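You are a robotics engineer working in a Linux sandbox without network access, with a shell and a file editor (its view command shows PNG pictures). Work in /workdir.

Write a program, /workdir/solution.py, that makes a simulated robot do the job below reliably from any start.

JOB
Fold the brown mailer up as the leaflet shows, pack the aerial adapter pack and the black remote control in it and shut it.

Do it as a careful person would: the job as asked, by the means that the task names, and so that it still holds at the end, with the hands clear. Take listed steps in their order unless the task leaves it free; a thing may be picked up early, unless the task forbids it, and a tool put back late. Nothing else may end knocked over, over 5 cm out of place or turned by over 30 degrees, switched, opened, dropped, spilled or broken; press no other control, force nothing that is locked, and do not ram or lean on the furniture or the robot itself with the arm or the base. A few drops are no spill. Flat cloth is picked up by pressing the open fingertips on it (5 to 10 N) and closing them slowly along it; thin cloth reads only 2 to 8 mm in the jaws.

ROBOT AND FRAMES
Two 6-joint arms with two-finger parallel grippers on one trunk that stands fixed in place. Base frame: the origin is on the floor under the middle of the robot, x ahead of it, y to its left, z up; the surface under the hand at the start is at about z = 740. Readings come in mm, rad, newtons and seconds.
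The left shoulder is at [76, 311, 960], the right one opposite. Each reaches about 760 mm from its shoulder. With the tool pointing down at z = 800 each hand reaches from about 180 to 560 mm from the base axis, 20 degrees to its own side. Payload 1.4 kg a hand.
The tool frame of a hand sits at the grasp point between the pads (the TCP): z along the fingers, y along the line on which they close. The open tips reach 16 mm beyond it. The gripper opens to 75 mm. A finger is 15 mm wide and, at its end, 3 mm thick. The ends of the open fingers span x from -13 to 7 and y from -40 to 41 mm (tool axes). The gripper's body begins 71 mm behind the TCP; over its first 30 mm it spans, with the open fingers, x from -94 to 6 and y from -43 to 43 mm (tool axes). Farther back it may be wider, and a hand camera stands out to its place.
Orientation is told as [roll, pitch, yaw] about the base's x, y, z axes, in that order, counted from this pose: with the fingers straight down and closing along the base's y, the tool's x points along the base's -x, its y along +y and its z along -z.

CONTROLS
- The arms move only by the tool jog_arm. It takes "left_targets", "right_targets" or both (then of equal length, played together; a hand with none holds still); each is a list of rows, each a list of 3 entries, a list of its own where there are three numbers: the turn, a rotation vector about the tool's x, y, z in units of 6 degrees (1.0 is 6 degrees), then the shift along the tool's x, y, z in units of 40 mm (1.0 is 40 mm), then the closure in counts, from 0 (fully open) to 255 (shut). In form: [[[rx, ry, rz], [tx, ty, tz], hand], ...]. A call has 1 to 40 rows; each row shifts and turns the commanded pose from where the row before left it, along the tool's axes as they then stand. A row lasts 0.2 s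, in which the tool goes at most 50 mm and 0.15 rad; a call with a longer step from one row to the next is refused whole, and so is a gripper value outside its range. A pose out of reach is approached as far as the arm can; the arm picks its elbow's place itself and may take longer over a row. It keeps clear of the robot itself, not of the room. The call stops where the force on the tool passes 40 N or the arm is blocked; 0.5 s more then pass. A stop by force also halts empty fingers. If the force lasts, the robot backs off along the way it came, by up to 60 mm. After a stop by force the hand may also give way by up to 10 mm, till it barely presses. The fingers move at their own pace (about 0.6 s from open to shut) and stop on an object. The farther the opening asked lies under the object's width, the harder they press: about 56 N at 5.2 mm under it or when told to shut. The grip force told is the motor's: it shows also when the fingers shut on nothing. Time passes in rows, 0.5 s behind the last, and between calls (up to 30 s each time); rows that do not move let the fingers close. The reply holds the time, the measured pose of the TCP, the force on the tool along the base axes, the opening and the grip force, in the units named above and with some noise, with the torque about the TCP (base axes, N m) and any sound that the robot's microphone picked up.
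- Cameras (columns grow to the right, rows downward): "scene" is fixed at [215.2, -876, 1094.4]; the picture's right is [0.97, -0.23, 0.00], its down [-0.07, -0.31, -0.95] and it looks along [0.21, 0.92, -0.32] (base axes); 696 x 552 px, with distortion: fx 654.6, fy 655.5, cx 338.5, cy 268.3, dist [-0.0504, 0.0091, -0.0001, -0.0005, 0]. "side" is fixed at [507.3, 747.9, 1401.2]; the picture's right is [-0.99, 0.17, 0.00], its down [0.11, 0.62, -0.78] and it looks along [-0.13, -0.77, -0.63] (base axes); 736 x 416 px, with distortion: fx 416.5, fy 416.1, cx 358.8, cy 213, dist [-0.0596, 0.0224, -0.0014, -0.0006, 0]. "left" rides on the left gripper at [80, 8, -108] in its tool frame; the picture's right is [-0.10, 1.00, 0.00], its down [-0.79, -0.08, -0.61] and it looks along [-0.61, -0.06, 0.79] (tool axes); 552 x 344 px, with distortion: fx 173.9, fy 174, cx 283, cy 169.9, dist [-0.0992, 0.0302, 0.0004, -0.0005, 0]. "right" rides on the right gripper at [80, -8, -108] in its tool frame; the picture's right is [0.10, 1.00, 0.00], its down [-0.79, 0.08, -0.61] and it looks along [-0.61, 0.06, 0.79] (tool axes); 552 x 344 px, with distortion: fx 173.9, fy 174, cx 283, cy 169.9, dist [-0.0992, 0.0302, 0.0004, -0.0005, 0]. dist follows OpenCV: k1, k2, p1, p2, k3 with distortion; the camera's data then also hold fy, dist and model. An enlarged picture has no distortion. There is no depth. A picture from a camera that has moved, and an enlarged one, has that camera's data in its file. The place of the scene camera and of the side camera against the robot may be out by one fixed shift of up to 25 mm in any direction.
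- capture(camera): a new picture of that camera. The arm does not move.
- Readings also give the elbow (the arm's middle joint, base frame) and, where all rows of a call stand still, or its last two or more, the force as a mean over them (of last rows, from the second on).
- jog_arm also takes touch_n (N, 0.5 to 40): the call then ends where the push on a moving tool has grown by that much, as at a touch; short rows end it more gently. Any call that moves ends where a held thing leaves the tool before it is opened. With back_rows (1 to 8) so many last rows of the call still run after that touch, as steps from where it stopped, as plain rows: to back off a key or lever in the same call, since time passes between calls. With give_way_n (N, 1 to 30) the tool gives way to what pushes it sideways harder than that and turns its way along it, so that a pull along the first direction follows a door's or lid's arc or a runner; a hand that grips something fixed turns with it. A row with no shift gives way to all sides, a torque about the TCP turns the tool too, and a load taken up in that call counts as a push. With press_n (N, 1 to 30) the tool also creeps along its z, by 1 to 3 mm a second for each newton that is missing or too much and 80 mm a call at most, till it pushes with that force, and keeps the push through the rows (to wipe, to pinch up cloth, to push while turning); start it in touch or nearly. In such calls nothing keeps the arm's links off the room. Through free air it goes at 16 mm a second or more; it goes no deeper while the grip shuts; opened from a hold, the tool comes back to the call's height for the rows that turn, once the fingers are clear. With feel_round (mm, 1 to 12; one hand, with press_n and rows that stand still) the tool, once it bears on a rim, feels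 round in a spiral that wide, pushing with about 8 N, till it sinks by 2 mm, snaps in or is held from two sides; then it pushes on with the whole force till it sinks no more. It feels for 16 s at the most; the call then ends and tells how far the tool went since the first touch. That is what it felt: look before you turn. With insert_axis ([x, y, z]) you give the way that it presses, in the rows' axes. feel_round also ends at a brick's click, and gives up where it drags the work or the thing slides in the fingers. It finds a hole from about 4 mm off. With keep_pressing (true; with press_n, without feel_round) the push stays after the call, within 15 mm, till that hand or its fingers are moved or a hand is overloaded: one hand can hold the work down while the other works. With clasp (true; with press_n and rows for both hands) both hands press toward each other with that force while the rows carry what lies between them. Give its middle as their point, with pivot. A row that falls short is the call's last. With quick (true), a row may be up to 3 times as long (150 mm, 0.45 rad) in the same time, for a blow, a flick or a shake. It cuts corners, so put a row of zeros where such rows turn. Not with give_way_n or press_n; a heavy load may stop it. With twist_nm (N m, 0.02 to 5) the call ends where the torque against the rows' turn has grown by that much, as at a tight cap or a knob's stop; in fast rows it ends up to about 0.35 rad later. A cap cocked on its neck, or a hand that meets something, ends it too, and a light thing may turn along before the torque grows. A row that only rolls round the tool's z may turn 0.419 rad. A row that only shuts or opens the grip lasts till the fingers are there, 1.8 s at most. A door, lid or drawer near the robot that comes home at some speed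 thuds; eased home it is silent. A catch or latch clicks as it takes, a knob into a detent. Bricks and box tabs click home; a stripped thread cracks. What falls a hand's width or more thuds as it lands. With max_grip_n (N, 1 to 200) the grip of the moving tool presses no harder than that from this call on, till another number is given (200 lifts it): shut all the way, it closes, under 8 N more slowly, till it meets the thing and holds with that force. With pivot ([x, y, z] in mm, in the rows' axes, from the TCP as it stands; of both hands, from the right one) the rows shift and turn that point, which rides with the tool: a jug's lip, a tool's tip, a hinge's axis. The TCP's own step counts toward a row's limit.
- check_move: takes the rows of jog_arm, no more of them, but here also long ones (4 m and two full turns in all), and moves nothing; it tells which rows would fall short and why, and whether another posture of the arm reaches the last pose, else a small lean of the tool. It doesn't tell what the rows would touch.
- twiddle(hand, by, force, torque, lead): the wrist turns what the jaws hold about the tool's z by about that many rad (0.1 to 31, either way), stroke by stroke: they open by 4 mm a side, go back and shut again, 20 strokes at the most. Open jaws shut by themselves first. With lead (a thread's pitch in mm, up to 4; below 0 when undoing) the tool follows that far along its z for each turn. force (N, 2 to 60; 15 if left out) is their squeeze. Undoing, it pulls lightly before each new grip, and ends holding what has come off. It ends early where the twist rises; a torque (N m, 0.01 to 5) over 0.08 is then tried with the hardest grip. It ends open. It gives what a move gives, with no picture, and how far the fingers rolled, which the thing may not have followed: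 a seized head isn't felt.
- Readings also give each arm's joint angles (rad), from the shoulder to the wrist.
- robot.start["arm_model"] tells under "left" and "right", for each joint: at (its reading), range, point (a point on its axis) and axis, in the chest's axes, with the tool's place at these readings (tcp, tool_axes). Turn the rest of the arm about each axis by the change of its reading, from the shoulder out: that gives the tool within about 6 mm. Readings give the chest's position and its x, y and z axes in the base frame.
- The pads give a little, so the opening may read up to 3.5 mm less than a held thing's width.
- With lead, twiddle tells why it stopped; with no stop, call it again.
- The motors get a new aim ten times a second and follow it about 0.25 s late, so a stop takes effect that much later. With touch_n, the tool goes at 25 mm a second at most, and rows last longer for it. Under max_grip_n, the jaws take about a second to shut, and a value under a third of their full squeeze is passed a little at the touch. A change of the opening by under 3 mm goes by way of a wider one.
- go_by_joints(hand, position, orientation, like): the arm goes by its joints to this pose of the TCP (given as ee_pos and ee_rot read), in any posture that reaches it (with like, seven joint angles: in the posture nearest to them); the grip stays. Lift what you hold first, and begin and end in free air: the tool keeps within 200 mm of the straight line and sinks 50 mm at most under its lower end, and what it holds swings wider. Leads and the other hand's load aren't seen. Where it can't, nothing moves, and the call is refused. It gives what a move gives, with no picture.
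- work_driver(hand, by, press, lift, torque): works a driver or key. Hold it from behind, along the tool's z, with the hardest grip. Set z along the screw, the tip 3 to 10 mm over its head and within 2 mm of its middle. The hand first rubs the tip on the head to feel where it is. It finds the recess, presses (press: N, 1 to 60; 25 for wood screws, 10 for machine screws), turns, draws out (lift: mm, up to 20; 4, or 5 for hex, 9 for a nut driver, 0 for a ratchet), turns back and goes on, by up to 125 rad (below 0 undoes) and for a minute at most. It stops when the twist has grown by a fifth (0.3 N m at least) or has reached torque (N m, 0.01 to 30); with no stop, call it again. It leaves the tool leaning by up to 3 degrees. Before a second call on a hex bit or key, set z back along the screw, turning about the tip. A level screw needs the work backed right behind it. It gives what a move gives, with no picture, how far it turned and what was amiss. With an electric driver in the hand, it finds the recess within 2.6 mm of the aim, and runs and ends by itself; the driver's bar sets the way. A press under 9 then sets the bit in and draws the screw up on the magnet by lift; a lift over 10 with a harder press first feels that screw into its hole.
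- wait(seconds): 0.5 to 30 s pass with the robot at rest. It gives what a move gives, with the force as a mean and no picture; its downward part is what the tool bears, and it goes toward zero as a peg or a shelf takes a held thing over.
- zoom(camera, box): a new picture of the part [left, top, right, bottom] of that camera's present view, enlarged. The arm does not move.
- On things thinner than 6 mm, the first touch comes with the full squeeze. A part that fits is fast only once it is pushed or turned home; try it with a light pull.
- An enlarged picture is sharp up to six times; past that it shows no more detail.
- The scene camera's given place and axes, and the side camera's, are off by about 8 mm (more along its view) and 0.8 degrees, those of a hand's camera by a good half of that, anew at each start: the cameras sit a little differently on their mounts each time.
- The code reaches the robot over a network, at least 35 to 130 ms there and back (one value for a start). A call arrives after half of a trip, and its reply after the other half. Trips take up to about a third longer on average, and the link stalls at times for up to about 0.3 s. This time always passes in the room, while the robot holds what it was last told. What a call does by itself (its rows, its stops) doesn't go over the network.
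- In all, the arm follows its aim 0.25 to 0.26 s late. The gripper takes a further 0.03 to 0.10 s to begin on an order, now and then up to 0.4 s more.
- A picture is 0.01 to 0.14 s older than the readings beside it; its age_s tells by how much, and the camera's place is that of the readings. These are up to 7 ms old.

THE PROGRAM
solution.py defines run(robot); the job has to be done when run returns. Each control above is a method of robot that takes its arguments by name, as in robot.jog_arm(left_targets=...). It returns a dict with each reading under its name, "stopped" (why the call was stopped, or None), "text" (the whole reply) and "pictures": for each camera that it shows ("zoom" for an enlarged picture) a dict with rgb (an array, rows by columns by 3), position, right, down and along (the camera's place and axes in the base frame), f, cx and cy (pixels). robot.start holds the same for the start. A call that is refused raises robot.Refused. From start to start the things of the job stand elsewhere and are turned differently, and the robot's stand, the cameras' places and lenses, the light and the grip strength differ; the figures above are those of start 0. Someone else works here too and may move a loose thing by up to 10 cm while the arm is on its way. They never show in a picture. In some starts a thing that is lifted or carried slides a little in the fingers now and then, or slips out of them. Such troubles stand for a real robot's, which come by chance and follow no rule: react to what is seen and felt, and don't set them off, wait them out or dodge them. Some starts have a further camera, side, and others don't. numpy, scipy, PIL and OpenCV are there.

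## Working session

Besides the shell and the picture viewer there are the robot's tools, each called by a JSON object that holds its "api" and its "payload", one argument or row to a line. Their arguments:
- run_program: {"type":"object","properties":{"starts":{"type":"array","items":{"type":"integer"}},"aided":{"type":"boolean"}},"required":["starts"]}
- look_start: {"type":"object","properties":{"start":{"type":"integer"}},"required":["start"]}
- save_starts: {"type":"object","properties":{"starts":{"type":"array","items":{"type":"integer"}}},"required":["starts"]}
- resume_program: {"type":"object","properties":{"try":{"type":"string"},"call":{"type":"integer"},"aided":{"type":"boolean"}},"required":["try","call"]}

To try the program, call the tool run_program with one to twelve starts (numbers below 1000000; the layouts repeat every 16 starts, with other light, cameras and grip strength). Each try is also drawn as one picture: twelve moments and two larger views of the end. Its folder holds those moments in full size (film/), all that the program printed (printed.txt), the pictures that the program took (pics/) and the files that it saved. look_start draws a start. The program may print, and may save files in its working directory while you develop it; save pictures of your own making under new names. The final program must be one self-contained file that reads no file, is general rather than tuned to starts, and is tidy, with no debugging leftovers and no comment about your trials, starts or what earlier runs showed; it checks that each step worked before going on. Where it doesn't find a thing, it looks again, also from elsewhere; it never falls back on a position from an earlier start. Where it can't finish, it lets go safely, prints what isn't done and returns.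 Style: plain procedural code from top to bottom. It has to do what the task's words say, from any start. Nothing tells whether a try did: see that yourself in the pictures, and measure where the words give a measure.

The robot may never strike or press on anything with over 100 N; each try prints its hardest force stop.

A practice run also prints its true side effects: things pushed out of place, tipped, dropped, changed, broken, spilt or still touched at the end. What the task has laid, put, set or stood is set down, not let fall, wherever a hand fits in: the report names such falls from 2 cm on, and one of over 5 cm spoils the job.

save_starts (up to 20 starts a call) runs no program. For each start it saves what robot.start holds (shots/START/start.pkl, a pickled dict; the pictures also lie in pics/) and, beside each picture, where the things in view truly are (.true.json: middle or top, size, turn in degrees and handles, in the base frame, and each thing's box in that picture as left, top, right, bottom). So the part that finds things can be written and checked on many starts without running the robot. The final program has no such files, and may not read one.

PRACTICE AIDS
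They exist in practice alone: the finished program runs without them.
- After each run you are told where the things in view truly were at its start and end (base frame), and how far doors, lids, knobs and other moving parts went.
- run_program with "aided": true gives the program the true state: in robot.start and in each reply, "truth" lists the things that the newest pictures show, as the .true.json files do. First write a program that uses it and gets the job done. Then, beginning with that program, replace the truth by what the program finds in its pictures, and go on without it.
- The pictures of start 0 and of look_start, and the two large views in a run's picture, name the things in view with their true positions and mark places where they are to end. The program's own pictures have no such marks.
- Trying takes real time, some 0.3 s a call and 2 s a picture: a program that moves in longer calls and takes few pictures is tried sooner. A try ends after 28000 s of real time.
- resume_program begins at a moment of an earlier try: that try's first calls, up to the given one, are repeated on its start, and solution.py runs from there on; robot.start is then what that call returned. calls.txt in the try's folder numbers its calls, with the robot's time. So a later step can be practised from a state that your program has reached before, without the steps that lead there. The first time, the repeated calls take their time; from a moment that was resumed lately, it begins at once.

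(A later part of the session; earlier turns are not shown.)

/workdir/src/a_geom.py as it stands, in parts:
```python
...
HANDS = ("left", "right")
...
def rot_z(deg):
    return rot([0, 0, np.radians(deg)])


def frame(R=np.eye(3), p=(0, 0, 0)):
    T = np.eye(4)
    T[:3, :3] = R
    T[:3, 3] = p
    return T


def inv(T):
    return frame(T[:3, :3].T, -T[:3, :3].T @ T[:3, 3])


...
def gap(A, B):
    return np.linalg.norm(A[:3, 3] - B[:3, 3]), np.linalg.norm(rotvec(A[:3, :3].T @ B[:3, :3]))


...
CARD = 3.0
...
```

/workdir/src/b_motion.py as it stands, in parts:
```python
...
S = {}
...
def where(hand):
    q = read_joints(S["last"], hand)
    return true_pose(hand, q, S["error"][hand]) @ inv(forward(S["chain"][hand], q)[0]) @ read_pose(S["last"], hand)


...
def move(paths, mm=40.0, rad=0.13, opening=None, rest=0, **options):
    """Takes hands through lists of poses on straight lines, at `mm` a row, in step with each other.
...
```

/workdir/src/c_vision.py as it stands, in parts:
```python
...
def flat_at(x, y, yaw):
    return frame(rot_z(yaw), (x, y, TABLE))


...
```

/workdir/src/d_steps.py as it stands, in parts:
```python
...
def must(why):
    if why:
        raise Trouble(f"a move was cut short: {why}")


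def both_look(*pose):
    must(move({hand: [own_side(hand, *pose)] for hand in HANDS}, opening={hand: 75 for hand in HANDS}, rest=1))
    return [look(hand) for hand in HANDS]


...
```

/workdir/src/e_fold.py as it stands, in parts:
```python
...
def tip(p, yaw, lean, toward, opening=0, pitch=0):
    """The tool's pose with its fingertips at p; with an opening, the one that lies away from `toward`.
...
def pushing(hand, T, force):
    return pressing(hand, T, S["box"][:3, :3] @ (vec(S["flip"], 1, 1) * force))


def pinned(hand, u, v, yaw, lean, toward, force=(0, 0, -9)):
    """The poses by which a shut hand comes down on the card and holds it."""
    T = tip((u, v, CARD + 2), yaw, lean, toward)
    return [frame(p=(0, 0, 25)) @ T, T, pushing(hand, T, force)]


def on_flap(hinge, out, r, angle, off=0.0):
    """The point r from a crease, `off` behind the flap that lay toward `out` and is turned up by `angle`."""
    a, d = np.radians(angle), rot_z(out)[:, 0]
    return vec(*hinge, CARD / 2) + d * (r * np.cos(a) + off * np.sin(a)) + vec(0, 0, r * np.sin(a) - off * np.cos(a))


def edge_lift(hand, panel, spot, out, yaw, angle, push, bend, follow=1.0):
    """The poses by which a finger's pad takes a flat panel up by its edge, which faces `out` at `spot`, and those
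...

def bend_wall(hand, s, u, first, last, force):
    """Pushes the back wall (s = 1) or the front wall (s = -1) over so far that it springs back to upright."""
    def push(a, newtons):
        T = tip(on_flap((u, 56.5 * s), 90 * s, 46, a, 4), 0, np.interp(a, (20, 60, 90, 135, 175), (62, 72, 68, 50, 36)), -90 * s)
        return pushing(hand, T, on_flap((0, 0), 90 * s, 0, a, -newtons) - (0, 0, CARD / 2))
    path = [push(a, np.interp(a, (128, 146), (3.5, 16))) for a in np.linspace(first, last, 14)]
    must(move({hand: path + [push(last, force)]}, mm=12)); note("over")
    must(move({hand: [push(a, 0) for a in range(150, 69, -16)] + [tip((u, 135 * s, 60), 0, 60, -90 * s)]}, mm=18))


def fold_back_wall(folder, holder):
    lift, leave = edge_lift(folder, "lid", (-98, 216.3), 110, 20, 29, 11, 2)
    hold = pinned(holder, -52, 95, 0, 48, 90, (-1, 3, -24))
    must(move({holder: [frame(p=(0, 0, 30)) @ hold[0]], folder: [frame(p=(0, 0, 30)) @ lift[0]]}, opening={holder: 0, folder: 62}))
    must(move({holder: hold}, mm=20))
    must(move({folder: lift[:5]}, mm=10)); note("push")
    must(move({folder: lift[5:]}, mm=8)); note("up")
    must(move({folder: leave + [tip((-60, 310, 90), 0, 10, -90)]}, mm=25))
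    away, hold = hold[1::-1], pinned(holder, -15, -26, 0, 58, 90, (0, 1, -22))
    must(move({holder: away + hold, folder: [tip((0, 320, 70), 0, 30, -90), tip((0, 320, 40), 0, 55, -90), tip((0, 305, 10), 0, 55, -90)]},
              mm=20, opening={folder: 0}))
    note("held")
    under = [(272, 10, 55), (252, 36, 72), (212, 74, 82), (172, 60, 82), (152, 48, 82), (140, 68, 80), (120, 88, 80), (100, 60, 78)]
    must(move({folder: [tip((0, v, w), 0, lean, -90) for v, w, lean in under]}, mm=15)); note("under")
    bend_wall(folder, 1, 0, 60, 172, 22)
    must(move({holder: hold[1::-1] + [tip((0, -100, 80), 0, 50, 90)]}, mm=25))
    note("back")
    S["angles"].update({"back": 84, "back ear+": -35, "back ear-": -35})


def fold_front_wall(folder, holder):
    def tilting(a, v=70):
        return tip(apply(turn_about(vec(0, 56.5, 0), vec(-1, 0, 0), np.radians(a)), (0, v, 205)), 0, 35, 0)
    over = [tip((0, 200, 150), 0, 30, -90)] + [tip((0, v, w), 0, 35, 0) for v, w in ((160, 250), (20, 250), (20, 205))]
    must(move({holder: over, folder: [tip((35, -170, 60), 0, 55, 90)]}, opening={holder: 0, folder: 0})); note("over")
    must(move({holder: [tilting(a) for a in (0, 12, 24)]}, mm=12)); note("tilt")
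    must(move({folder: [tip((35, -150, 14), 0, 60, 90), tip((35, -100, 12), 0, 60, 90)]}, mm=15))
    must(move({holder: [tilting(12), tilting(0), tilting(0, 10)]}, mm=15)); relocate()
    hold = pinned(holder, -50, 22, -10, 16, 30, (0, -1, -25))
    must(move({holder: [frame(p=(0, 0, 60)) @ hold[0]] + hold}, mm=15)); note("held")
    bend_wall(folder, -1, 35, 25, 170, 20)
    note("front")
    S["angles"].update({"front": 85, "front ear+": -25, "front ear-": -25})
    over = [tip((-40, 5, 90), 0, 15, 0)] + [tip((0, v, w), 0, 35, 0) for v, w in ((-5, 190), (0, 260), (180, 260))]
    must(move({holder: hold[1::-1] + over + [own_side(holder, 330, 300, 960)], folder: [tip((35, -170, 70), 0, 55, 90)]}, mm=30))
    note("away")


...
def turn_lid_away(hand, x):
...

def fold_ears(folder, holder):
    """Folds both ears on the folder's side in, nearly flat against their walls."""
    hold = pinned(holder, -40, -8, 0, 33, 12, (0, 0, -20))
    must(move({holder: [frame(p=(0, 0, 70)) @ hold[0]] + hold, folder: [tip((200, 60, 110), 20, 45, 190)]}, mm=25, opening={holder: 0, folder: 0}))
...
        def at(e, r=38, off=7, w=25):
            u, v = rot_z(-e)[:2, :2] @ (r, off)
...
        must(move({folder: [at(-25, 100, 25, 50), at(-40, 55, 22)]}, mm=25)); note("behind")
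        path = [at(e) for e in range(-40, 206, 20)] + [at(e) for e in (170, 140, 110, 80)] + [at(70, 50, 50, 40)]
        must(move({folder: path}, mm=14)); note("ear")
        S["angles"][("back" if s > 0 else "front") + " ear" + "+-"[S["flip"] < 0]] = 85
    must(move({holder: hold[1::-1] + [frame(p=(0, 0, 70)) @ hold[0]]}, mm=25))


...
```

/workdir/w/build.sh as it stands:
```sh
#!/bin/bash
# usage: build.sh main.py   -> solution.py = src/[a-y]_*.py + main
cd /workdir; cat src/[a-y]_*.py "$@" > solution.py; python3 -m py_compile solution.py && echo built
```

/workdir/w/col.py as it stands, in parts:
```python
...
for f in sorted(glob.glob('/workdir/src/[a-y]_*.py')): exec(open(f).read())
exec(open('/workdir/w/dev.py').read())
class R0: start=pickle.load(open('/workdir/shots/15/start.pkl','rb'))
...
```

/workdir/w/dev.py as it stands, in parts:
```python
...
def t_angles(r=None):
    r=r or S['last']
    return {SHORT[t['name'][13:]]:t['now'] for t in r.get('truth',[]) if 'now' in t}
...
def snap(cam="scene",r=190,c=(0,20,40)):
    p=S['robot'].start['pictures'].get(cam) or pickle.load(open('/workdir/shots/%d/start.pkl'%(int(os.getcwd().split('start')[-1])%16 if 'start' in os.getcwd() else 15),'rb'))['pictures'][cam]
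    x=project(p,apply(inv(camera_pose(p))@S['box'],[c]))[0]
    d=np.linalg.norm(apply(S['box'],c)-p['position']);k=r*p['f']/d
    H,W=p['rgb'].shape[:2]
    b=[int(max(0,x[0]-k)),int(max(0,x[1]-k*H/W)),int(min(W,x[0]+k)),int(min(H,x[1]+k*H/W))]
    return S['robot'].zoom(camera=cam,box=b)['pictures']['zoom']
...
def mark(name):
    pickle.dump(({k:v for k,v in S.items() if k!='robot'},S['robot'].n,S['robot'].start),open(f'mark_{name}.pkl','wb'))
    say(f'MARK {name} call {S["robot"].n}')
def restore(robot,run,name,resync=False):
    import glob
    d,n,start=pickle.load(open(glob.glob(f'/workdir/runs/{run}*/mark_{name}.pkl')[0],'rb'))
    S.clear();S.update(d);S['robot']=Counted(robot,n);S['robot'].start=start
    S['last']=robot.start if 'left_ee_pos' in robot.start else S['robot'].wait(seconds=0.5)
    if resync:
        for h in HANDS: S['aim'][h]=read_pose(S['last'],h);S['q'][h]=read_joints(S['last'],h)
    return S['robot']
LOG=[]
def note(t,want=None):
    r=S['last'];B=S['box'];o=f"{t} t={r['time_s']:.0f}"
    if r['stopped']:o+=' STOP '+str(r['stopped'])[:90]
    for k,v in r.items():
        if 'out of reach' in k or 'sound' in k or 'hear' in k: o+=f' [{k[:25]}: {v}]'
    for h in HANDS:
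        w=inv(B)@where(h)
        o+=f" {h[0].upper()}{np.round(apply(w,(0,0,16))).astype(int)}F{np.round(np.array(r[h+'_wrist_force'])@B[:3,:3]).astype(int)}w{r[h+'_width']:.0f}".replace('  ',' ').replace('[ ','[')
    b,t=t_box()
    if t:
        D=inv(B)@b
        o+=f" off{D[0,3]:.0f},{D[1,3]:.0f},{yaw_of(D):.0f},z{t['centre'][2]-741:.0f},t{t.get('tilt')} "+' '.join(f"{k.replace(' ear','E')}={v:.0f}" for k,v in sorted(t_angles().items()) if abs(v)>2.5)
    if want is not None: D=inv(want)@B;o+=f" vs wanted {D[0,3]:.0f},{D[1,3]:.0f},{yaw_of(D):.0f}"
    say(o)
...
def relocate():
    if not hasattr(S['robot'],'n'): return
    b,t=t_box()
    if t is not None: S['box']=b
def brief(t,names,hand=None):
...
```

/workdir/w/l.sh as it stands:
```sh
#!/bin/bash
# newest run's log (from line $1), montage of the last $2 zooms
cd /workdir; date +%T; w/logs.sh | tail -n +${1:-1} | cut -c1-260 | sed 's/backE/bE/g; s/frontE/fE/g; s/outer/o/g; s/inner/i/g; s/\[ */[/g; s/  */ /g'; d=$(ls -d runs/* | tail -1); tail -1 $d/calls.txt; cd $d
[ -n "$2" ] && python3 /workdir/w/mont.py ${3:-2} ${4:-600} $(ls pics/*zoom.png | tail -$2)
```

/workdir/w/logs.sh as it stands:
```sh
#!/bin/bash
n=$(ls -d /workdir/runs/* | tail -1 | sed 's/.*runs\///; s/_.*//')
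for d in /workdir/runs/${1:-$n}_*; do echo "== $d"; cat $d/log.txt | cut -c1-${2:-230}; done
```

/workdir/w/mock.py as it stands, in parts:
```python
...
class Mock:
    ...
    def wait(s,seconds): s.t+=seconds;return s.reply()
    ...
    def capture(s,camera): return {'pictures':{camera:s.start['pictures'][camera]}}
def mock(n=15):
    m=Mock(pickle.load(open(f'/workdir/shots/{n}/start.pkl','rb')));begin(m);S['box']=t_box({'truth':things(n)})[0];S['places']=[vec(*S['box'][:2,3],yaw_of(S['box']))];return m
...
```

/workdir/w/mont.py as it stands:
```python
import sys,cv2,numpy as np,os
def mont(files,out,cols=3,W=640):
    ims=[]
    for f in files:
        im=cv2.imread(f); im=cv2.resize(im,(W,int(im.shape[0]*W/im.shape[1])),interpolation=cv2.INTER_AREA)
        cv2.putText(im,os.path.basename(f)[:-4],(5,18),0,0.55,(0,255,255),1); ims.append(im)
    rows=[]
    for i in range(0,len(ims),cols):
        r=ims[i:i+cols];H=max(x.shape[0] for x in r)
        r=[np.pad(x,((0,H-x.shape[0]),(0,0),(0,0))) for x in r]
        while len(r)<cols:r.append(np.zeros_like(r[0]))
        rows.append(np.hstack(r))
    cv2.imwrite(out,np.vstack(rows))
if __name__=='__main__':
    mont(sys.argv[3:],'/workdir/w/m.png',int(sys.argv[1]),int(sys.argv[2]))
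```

```bash
cd /workdir
cat > w/e17.py <<'E'
def main(robot):
    robot=restore(robot,'047','end');L,R=HANDS;folder,holder=R,L
    S['flip']=1;robot.capture(camera='side');N=['outer+','top+','inner+','front','back','front ear+','back ear+']
    def at(u,w,lean,opening=0): return tip((u, -32, w), 90, lean, 180, opening, 10)
    must(move({folder: [at(270,45,45),at(250,12,55),at(205,12,55)]}, mm=20, opening={folder: 0})); brief("under",N,R)
    for u,w,lean in ((180,13,57),(165,22,60),(148,24,62),(135,32,62),(120,43,62),(105,50,60),(95,52,60),(95,85,60)):
        must(move({folder: [at(u,w,lean)]}, mm=12)); brief(f"{u} {w}",N,R)
    snap()
    for u, w, lean, opening in ((133, 24, 60, 75), (112, 24, 60, 75), (94, 24, 60, 75), (93, 28, 45, 72), (93, 30, 30, 64), (93, 30, 15, 52), (93, 28, 0, 40), (93, 28, 0, 28), (93, 28, 0, 18), (90, 28, 0, 0)):
        must(move({folder: [at(u,w,lean,opening)]}, mm=12, opening={folder: opening})); brief(f"roll {u} {lean} {opening}",N,R)
        if opening in (64, 40, 0): snap(r=150,c=(60,0,50))
    must(move({folder: [at(90,28,0)]}, opening={folder: 30})); brief("open",N,R)
    must(move({folder: [at(90,95,0), at(190,110,10)]}, mm=25)); brief("rolled",N,R);snap(r=130,c=(60,0,40));snap('side',r=130,c=(60,0,40))
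E
w/build.sh w/dev.py w/e17.py
```

```text
built
```

{"api": "resume_program", "payload": {
  "try": "047_start15",
  "call": 153,
  "aided": true
}}

```text
start 15: the program ran to its end; ended at 326 s after 27 calls; force stops 0; side effects: kit box right inner is still touched; picture: runs/048_start15/film.png
truly, at the start (base frame, mm): brown mailer middle [297.0, -20.0, 741.0], turned -88.0 degrees; aerial adapter pack middle [283.0, -416.0, 750.0], turned 65.0 degrees; brown mailer inside top [301.0, -20.0, 743.0], turned -88.0 degrees; black remote control middle [354.0, 287.0, 749.0], turned -84.0 degrees; brown mailer right inner wall middle [306.0, -214.0, 741.0], turned to 0.0 degrees (shut 90.0, open 0.0); brown mailer right wall top middle [304.0, -179.0, 741.0], turned to 0.0 degrees (shut 90.0, open 0.0); brown mailer right outer wall middle [303.0, -145.0, 741.0], turned to -0.0 degrees (shut 90.0, open 0.0); brown mailer left outer wall middle [292.0, 105.0, 741.0], turned to -0.0 degrees (shut 90.0, open 0.0); brown mailer left wall top middle [290.0, 140.0, 741.0], turned to 0.0 degrees (shut 90.0, open 0.0); brown mailer right back ear middle [389.0, -131.0, 741.0], turned to 0.0 degrees (shut 90.0, open 0.0); brown mailer left back ear middle [379.0, 99.0, 741.0], turned to 0.0 degrees (shut 90.0, open 0.0); brown mailer left inner wall middle [289.0, 174.0, 741.0], turned to 0.0 degrees (shut 90.0, open 0.0); brown mailer right front ear middle [216.0, -138.0, 741.0], turned to -0.0 degrees (shut 90.0, open 0.0); brown mailer left front ear middle [206.0, 91.0, 741.0], turned to -0.0 degrees (shut 90.0, open 0.0); brown mailer back wall middle [385.0, -16.0, 741.0], turned to -0.0 degrees (shut 90.0, open 0.0); brown mailer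 left lid wing middle [467.0, 93.0, 741.0], turned to 0.0 degrees (shut 90.0, open 0.0)
truly, at the end (base frame, mm): brown mailer middle [397.0, 4.0, 741.0], turned -87.0 degrees; aerial adapter pack middle [283.0, -416.0, 750.0], turned 65.0 degrees; brown mailer inside top [401.0, 4.0, 743.0], turned -87.0 degrees; black remote control middle [354.0, 287.0, 749.0], turned -84.0 degrees; brown mailer left front ear middle [351.0, 94.0, 778.0], turned to 85.0 degrees (shut 90.0, open 0.0); brown mailer right inner wall middle [401.0, -96.0, 816.0], turned to 81.3 degrees (shut 90.0, open 0.0); brown mailer front wall middle [331.0, 1.0, 771.0], turned to 72.5 degrees (shut 90.0, open 0.0); brown mailer right front ear middle [359.0, -88.0, 778.0], turned to 89.2 degrees (shut 90.0, open 0.0); brown mailer right wall top middle [402.0, -123.0, 799.0], turned to 11.9 degrees (shut 90.0, open 0.0); brown mailer right outer wall middle [402.0, -106.0, 769.0], turned to 59.4 degrees (shut 90.0, open 0.0); brown mailer left outer wall middle [391.0, 128.0, 742.0], turned to 0.1 degrees (shut 90.0, open 0.0); brown mailer left back ear middle [436.0, 98.0, 778.0], turned to 84.3 degrees (shut 90.0, open 0.0); brown mailer right back ear middle [444.0, -85.0, 778.0], turned to 88.2 degrees (shut 90.0, open 0.0); brown mailer back wall middle [464.0, 7.0, 771.0], turned to 69.7 degrees (shut 90.0, open 0.0); brown mailer left wall top middle [389.0, 163.0, 742.0], turned to -0.0 degrees (shut 90.0, open 0.0); brown mailer right lid wing middle [500.0, -97.0, 852.0], turned to 0.1 degrees (shut 90.0, open 0.0)
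truly, parts that move: brown mailer right inner wall turns from 90 (shut) to 0 (open) degrees: 0 at the start, -0.4 to 116.9 on the way, 81.3 at the end; brown mailer right wall top turns from 90 (shut) to 0 (open) degrees: 0 at the start, 0 to 24.9 on the way, 11.9 at the end; brown mailer right outer wall turns from 90 (shut) to 0 (open) degrees: -0 at the start, -0.1 to 90.3 on the way, 59.4 at the end; brown mailer left outer wall turns from 90 (shut) to 0 (open) degrees: -0 at the start, -0 to 0.1 on the way, 0.1 at the end; brown mailer left wall top turns from 90 (shut) to 0 (open) degrees: 0 at the start, 0 to 0 on the way, -0 at the end; brown mailer right back ear turns from 90 (shut) to 0 (open) degrees: 0 at the start, 0 to 92.8 on the way, 88.2 at the end; brown mailer left back ear turns from 90 (shut) to 0 (open) degrees: 0 at the start, 0 to 84.4 on the way, 84.3 at the end; brown mailer left inner wall turns from 90 (shut) to 0 (open) degrees: 0 at the start, 0 to 0 on the way, -0 at the end
```

```bash
cd /workdir && w/l.sh 1 6 3 480
```

```text
23:46:28
== /workdir/runs/048_start15
under o+=1 top+=5 i+=40 front=72 back=68 front ear+=80 back ear+=90 R[206 -30 13]F[1 1 -1]w0 off-3,2,0,t0
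180 13 o+=1 top+=5 i+=40 front=72 back=68 front ear+=80 back ear+=90 R[181 -31 14]F[1 0 0]w0 off-3,2,0,t0
165 22 o+=6 top+=6 i+=44 front=72 back=68 front ear+=80 back ear+=90 R[169 -31 22]F[2 2 -2]w0 off-3,2,0,t0
148 24 o+=16 top+=7 i+=42 front=72 back=68 front ear+=80 back ear+=90 R[156 -28 20]F[2 -2 0]w0 off-3,2,0,t0
135 32 o+=21 top+=6 i+=41 front=72 back=68 front ear+=80 back ear+=90 R[152 -27 26]F[7 -3 3]w0 off-5,2,1,t0
120 43 o+=46 top+=4 i+=40 front=72 back=69 front ear+=80 back ear+=90 R[131 -20 50]F[7 0 6]w0 off-11,4,2,t0
105 50 o+=72 top+=4 i+=40 front=72 back=69 front ear+=83 back ear+=90 R[105 -22 62]F[2 1 1]w0 off-11,4,2,t0
95 52 o+=80 top+=4 i+=40 front=72 back=69 front ear+=86 back ear+=90 R[95 -22 62]F[2 2 2]w0 off-11,4,2,t0
95 85 o+=72 top+=5 i+=40 front=72 back=69 front ear+=86 back ear+=90 R[97 -30 85]F[0 1 -2]w0 off-11,4,2,t0
roll 133 60 75 o+=56 top+=9 i+=62 front=72 back=69 front ear+=86 back ear+=90 R[114 -31 63]F[0 0 3]w75 off-11,4,2,t0
roll 112 60 75 o+=68 top+=10 i+=63 front=72 back=69 front ear+=86 back ear+=90 R[93 -31 63]F[0 0 -1]w75 off-11,4,2,t0
roll 94 60 75 o+=78 top+=9 i+=63 front=72 back=69 front ear+=86 back ear+=90 R[76 -30 62]F[0 0 0]w75 off-11,4,2,t0
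roll 93 45 72 o+=86 top+=11 i+=70 front=72 back=69 front ear+=88 back ear+=90 R[66 -30 58]F[1 -1 0]w72 off-11,4,2,t0
roll 93 30 64 o+=90 top+=14 i+=83 front=72 back=69 front ear+=91 back ear+=91 R[62 -30 51]F[-1 -1 0]w64 off-11,4,2,t0
roll 93 15 52 o+=90 top+=15 i+=102 front=72 back=69 front ear+=90 back ear+=90 R[64 -29 44]F[1 -2 2]w52 off-11,4,2,t0
roll 93 0 40 o+=90 top+=15 i+=117 front=72 back=69 front ear+=90 back ear+=90 R[65 -27 40]F[-1 -2 3]w40 off-11,4,2,t0
roll 93 0 28 o+=90 top+=21 i+=117 front=72 back=69 front ear+=90 back ear+=89 R[68 -27 40]F[1 1 4]w32 off-11,4,2,t0
roll 93 0 18 o+=90 top+=23 i+=115 front=72 back=69 front ear+=90 back ear+=89 R[69 -27 40]F[-1 1 4]w31 off-11,4,2,t0
roll 90 0 0 o+=90 top+=25 i+=115 front=72 back=70 front ear+=90 back ear+=89 R[70 -27 40]F[-1 -1 3]w30 off-11,4,2,t0
open o+=90 top+=22 i+=115 front=72 back=70 front ear+=90 back ear+=89 R[70 -24 41]F[-1 -3 4]w32 off-11,4,2,t0
Traceback (most recent call last):
 File "solution.py", line 1021, in run
 try: main(robot)
 ~~~~^^^^^^^
 File "solution.py", line 1060, in main
 must(move({folder: [at(90,95,0), at(190,110,10)]}, mm=25)); brief("rolled",N,R);snap(r=130,c=(60,0,40));snap('side',r=130,c=(60,0,40))
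 ~~~~^^^^^^^^^^^^^^^^^^^^^^^^^^^^^^^^^^^^^^^^^^^^^^^^^^^^^^
 File "solution.py", line 710, in must
 raise Trouble(f"a move was cut short: {why}")
<run_path>.Trouble: a move was cut short: stopped in row 5 (right hand): the held thing left the tool; the commanded pose is now the measured one

fail t=326 STOP stopped in row 5 (right hand): the held thing left the tool; the commanded pose is now the L[-49 -32 6]F[1 0 0]w0 R[88 -31 89]F[0 0 0]w30 off-11,5,3,z0,t0 back=70 bE+=88 bE-=84 front=72 fE+=89 fE-=85
MARK end call 180
180 325.8 s zoom
```

View /workdir/w/m.png

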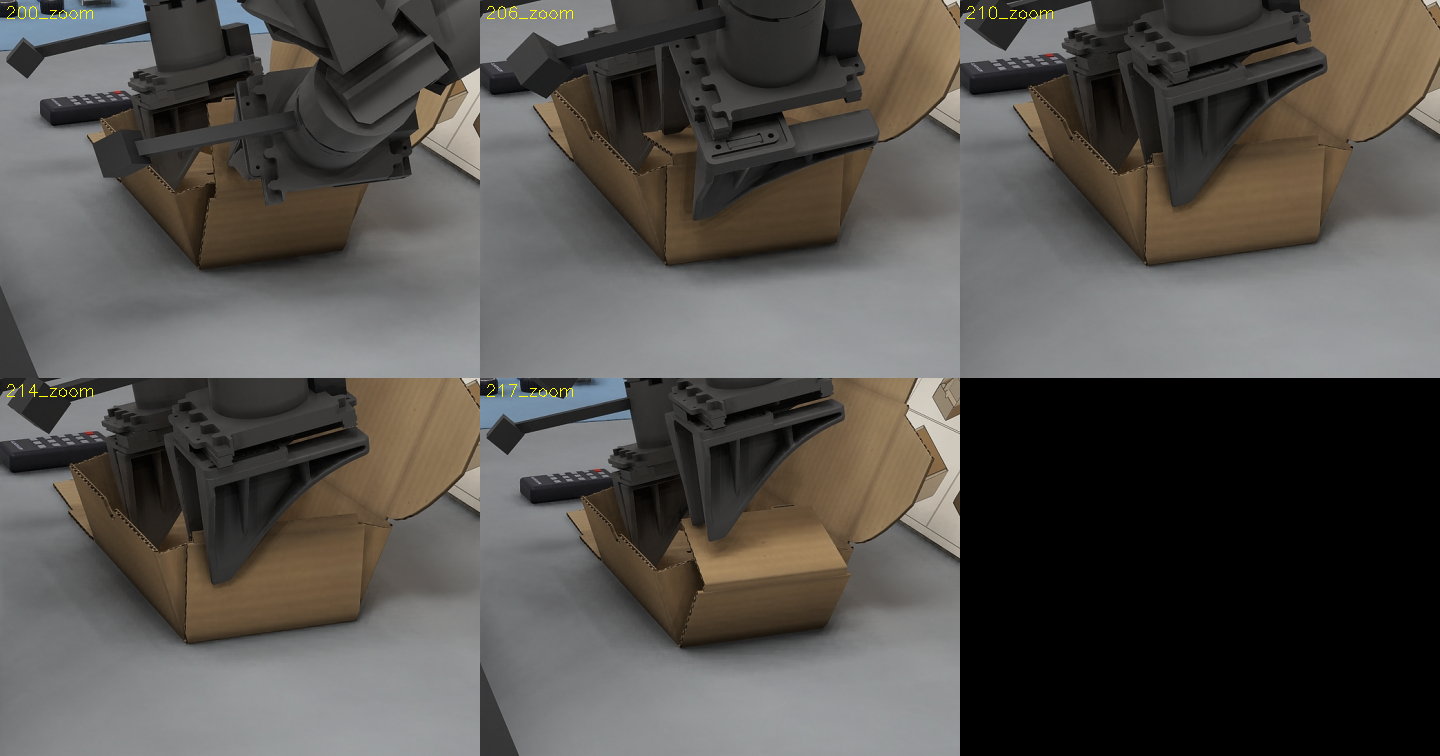

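```bash
cd /workdir
python3 - <<'E'
s=open('/workdir/src/e_fold.py').read()
a=s.index("def bend_wall");b=s.index("def fold_back_wall")
s=s[:a]+'''def bend_wall(hand, s, u, first):
    """Pushes the back wall (s = 1) or the front wall (s = -1) over so far that it springs back to upright."""
    def push(a, newtons):
        r, lean = np.interp(a, (60, 130), (46, 51)), np.interp(a, (20, 60, 90, 135, 175), (62, 72, 68, 50, 36))
        along = on_flap((0, 0), 90 * s, 0, np.interp(a, (100, 130, 155), (100, 150, 176)), -newtons) - (0, 0, CARD / 2)
        return pushing(hand, tip(on_flap((u, 56.5 * s), 90 * s, r, a, 4), 0, lean, -90 * s), along)
    path = [push(a, np.interp(a, (128, 146, 168), (3.5, 14, 26))) for a in np.linspace(first, 168, 14)]
    must(move({hand: path}, mm=12, rest=15)); note("over")
    must(move({hand: [push(a, 0) for a in range(150, 69, -16)] + [tip((u, 135 * s, 60), 0, 60, -90 * s)]}, mm=18))


'''+s[b:]
s=s.replace("bend_wall(folder, 1, 0, 60, 172, 22)","bend_wall(folder, 1, 0, 60)").replace("bend_wall(folder, -1, 35, 25, 170, 20)","bend_wall(folder, -1, 35, 25)")
s=s[:s.index("def fold_ears")]+'''def hold_floor(holder, folder, ready, opening, force):
    """The holder presses the floor down while the folder gets ready. Returns the holder's way out."""
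    hold = pinned(holder, -34, -28, 90, 15, 40, (0, 0, -force))
    path = [tip((-60, -30, 120), 90, 15, 40)] + hold
    must(move({holder: path, folder: ready}, mm=25, opening={holder: 0, folder: opening})); note("held")
    return path[2::-1] + [tip((-190, -45, 125), 70, 15, 20)]


def fold_ears(folder, holder, straighten):
    """Folds both ears on the folder's side in, nearly flat against their walls."""
    away = hold_floor(holder, folder, [tip((200, 30, 110), 20, 43, 190)], 0, 15)
    for s, towards in ((1, (190, 188, 160, 132)), (-1, (170, 170, 183, 202))):
        def at(e, r=38, off=7, w=25):
            u, v = rot_z(-e)[:2, :2] @ (r, off)
            return tip((90 + u, s * (56.5 + v), w), 20, 43, np.interp(e, (-40, 0, 90, 165), towards))
        must(move({folder: [at(-20, 90, 20, 45), at(-40, 55, 20)]}, mm=25))
        must(move({folder: [at(e) for e in range(-40, 211, 25)]}, mm=14, rest=4)); note("flat")
        must(move({folder: [at(e) for e in (170, 140, 110, 80)] + [at(70, 50, 50, 40)]}, mm=18)); note("ear")
        S["angles"][("back" if s > 0 else "front") + " ear" + "+-"[S["flip"] < 0]] = 88
    if straighten:
        front = [tip(p, 30, 43, 168) for p in ((130, -95, 45), (70, -90, 45), (70, -54, 45))]
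        must(move({folder: front + front[1::-1]}, mm=15)); note("front up")
        back = [tip(p, 150, 55, 182) for p in ((190, -20, 130), (175, 135, 125), (118, 135, 125), (118, 35, 130))]
        must(move({folder: back[:3]}, mm=30))
        must(move({folder: back[3:]}, mm=12)); note("pushed")
        must(move({folder: [tip((118, 95, 128), 150, 55, 182), tip((180, 95, 128), 150, 55, 182)]}, mm=15)); note("back up")
    must(move({holder: away, folder: [tip((200, -20, 130), 70, 30, 180)]}, mm=25)); note("ears")


def roll_side(folder, holder):
    """Stands a side wall up and rolls its inner half over the ears till its tabs sit in the floor's slots."""
    lift, leave = edge_lift(folder, "inner+", (225, -32), 0, 90, 55, 7, 2, 0.25)
    away = hold_floor(holder, folder, [frame(p=(0, 0, 70)) @ lift[0], lift[0]], 62, 22)
    must(move({folder: lift[:5]}, mm=10)); note("push")
    must(move({folder: lift[5:]}, mm=8)); note("lifted")

    def at(u, w, lean, opening=0):
        return tip((u, -32, w), 90, lean, 180, opening, 10)
    must(move({folder: leave + [at(250, 75, 10, 62)]}, mm=25)); note("left")
    arc = [at(93.3 + 78 * np.cos(a), 1.5 + 78 * np.sin(a), 60) for a in np.radians(np.arange(12, 93, 10))]
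    must(move({folder: [at(265, 45, 45), at(250, 12, 55), at(185, 12, 55)]}, mm=20, opening={folder: 0})); note("under")
    must(move({folder: arc}, mm=12)); note("stands")
    for u, w, lean, opening in ((130, 22, 60, 75), (94, 24, 60, 75), (93, 28, 45, 72), (93, 28, 30, 64), (93, 26, 15, 52), (93, 22, 0, 40), (93, 20, 0, 24), (90, 22, 0, 0)):
        must(move({folder: [at(u, w, lean, opening)]}, mm=12, opening={folder: opening})); note(f"roll {u} {lean} {opening}")
    snap(r=130, c=(60, 0, 40)); mark("squeezed")
    must(move({folder: [at(90, 28, 0)]}, opening={folder: 45})); note("open")
    must(move({folder: [at(90, 95, 0), at(190, 110, 10)], holder: away}, mm=25)); note("rolled")
'''
open('/workdir/src/e_fold.py','w').write(s)
s=open('/workdir/w/dev.py').read()
s=s.replace("""def note(t,want=None):
    r=S['last']""","""PREV={}
def note(t,want=None):
    r=S['last']""")
s=s.replace("""if abs(v)>2.5)""","""if abs(v-PREV.get(k,0))>1.5);PREV.update({k:v for k,v in t_angles().items() if abs(v-PREV.get(k,0))>1.5})""")
s=s.replace("""    for h in HANDS:
        w=inv(B)@where(h)
""","""    for h in HANDS:
        w=inv(B)@where(h)
        if h in PREV and gap(PREV[h],where(h))[0]<2.5 and abs(PREV[h+'w']-r[h+'_width'])<1: continue
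        PREV[h]=where(h);PREV[h+'w']=r[h+'_width']
""")
open('/workdir/w/dev.py','w').write(s)
E
cat > w/e14.py <<'E'
def main(robot):
    robot=restore(robot,'020','sv',True);S['flip']=1;S['angles']={}
    L,R=HANDS
    S['box']=S['box']@frame(rot_z(1))
    robot.capture(camera='side')
    fold_back_wall(L,R);mark('back')
    robot.capture(camera='side')
    fold_front_wall(R,L);mark('front');relocate()
    turn_lid_away(R,385);robot.capture(camera='side');S['last']=robot.wait(seconds=0.5);relocate();mark('turned')
    fold_ears(R,L,False);S['flip']=-1;fold_ears(L,R,True);relocate();mark('ears');S['flip']=1
    roll_side(R,L);snap(r=130,c=(60,0,40));snap('side',r=130,c=(60,0,40))
E
cat > w/t14.py <<'E'
exec(open('/workdir/w/col.py').read());exec(open('/workdir/w/mock.py').read())
FF=False
m=mock();S['box']=flat_at(390,0,-90);S['flip']=1;L,R=HANDS
both_look(340,220,880);m.worst={};m.near={}
S['angles']={'back':80,'front':80,**{a+' ear'+b:-30 for a in('front','back') for b in '+-'}}
fold_ears(R,L,False);S['flip']=-1;fold_ears(L,R,True);S['flip']=1
roll_side(R,L)
E
python3 w/t14.py | sed 's/ [rl]\.\(tip\|fin\)\/\(outer\|inner\|top\|back ear\|front ear\)[+-]=-\?[0-9]*//g' | grep =; w/build.sh w/dev.py w/e14.py
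```

```text
   flat t=14 gap=33 r.body/wing+=3 r.fin/back=1 r.fin/lid=4 r.fin/wing+=0 r.tip/back=-1
   ear t=16 gap=35 r.body/wing+=15 r.fin/back=9 r.tip/back=2
   flat t=25 r.fin/front=1 r.tip/front=0
   ear t=27 r.arm/wing+=16 r.fin/front=6 r.tip/front=2
   flat t=44 gap=36 l.body/wing-=4 l.cam/wing-=16 l.fin/back=0 l.fin/lid=9 l.fin/wing-=2 l.tip/back=-1
   ear t=47 gap=38 l.body/wing-=15 l.tip/back=2
   flat t=55 l.fin/front=0 l.tip/front=-1
   ear t=58 l.arm/wing-=16 l.fin/front=5 l.tip/front=2
   front up t=63 l.fin/front=4 l.tip/front=-1
   pushed t=70 l.fin/wing-=8 l.tip/wing-=-1
   back up t=73 l.fin/wing-=9 l.tip/wing-=0
   push t=84
   lifted t=87 r.body/wing+=14
   left t=88 r.body/wing+=16
   under t=91
   roll 94 60 75 t=98
   roll 93 45 72 t=99
   roll 93 30 64 t=100
   roll 93 15 52 t=101
   roll 93 0 40 t=103 gap=42
   roll 93 0 24 t=103
   roll 90 0 0 t=104
built
```

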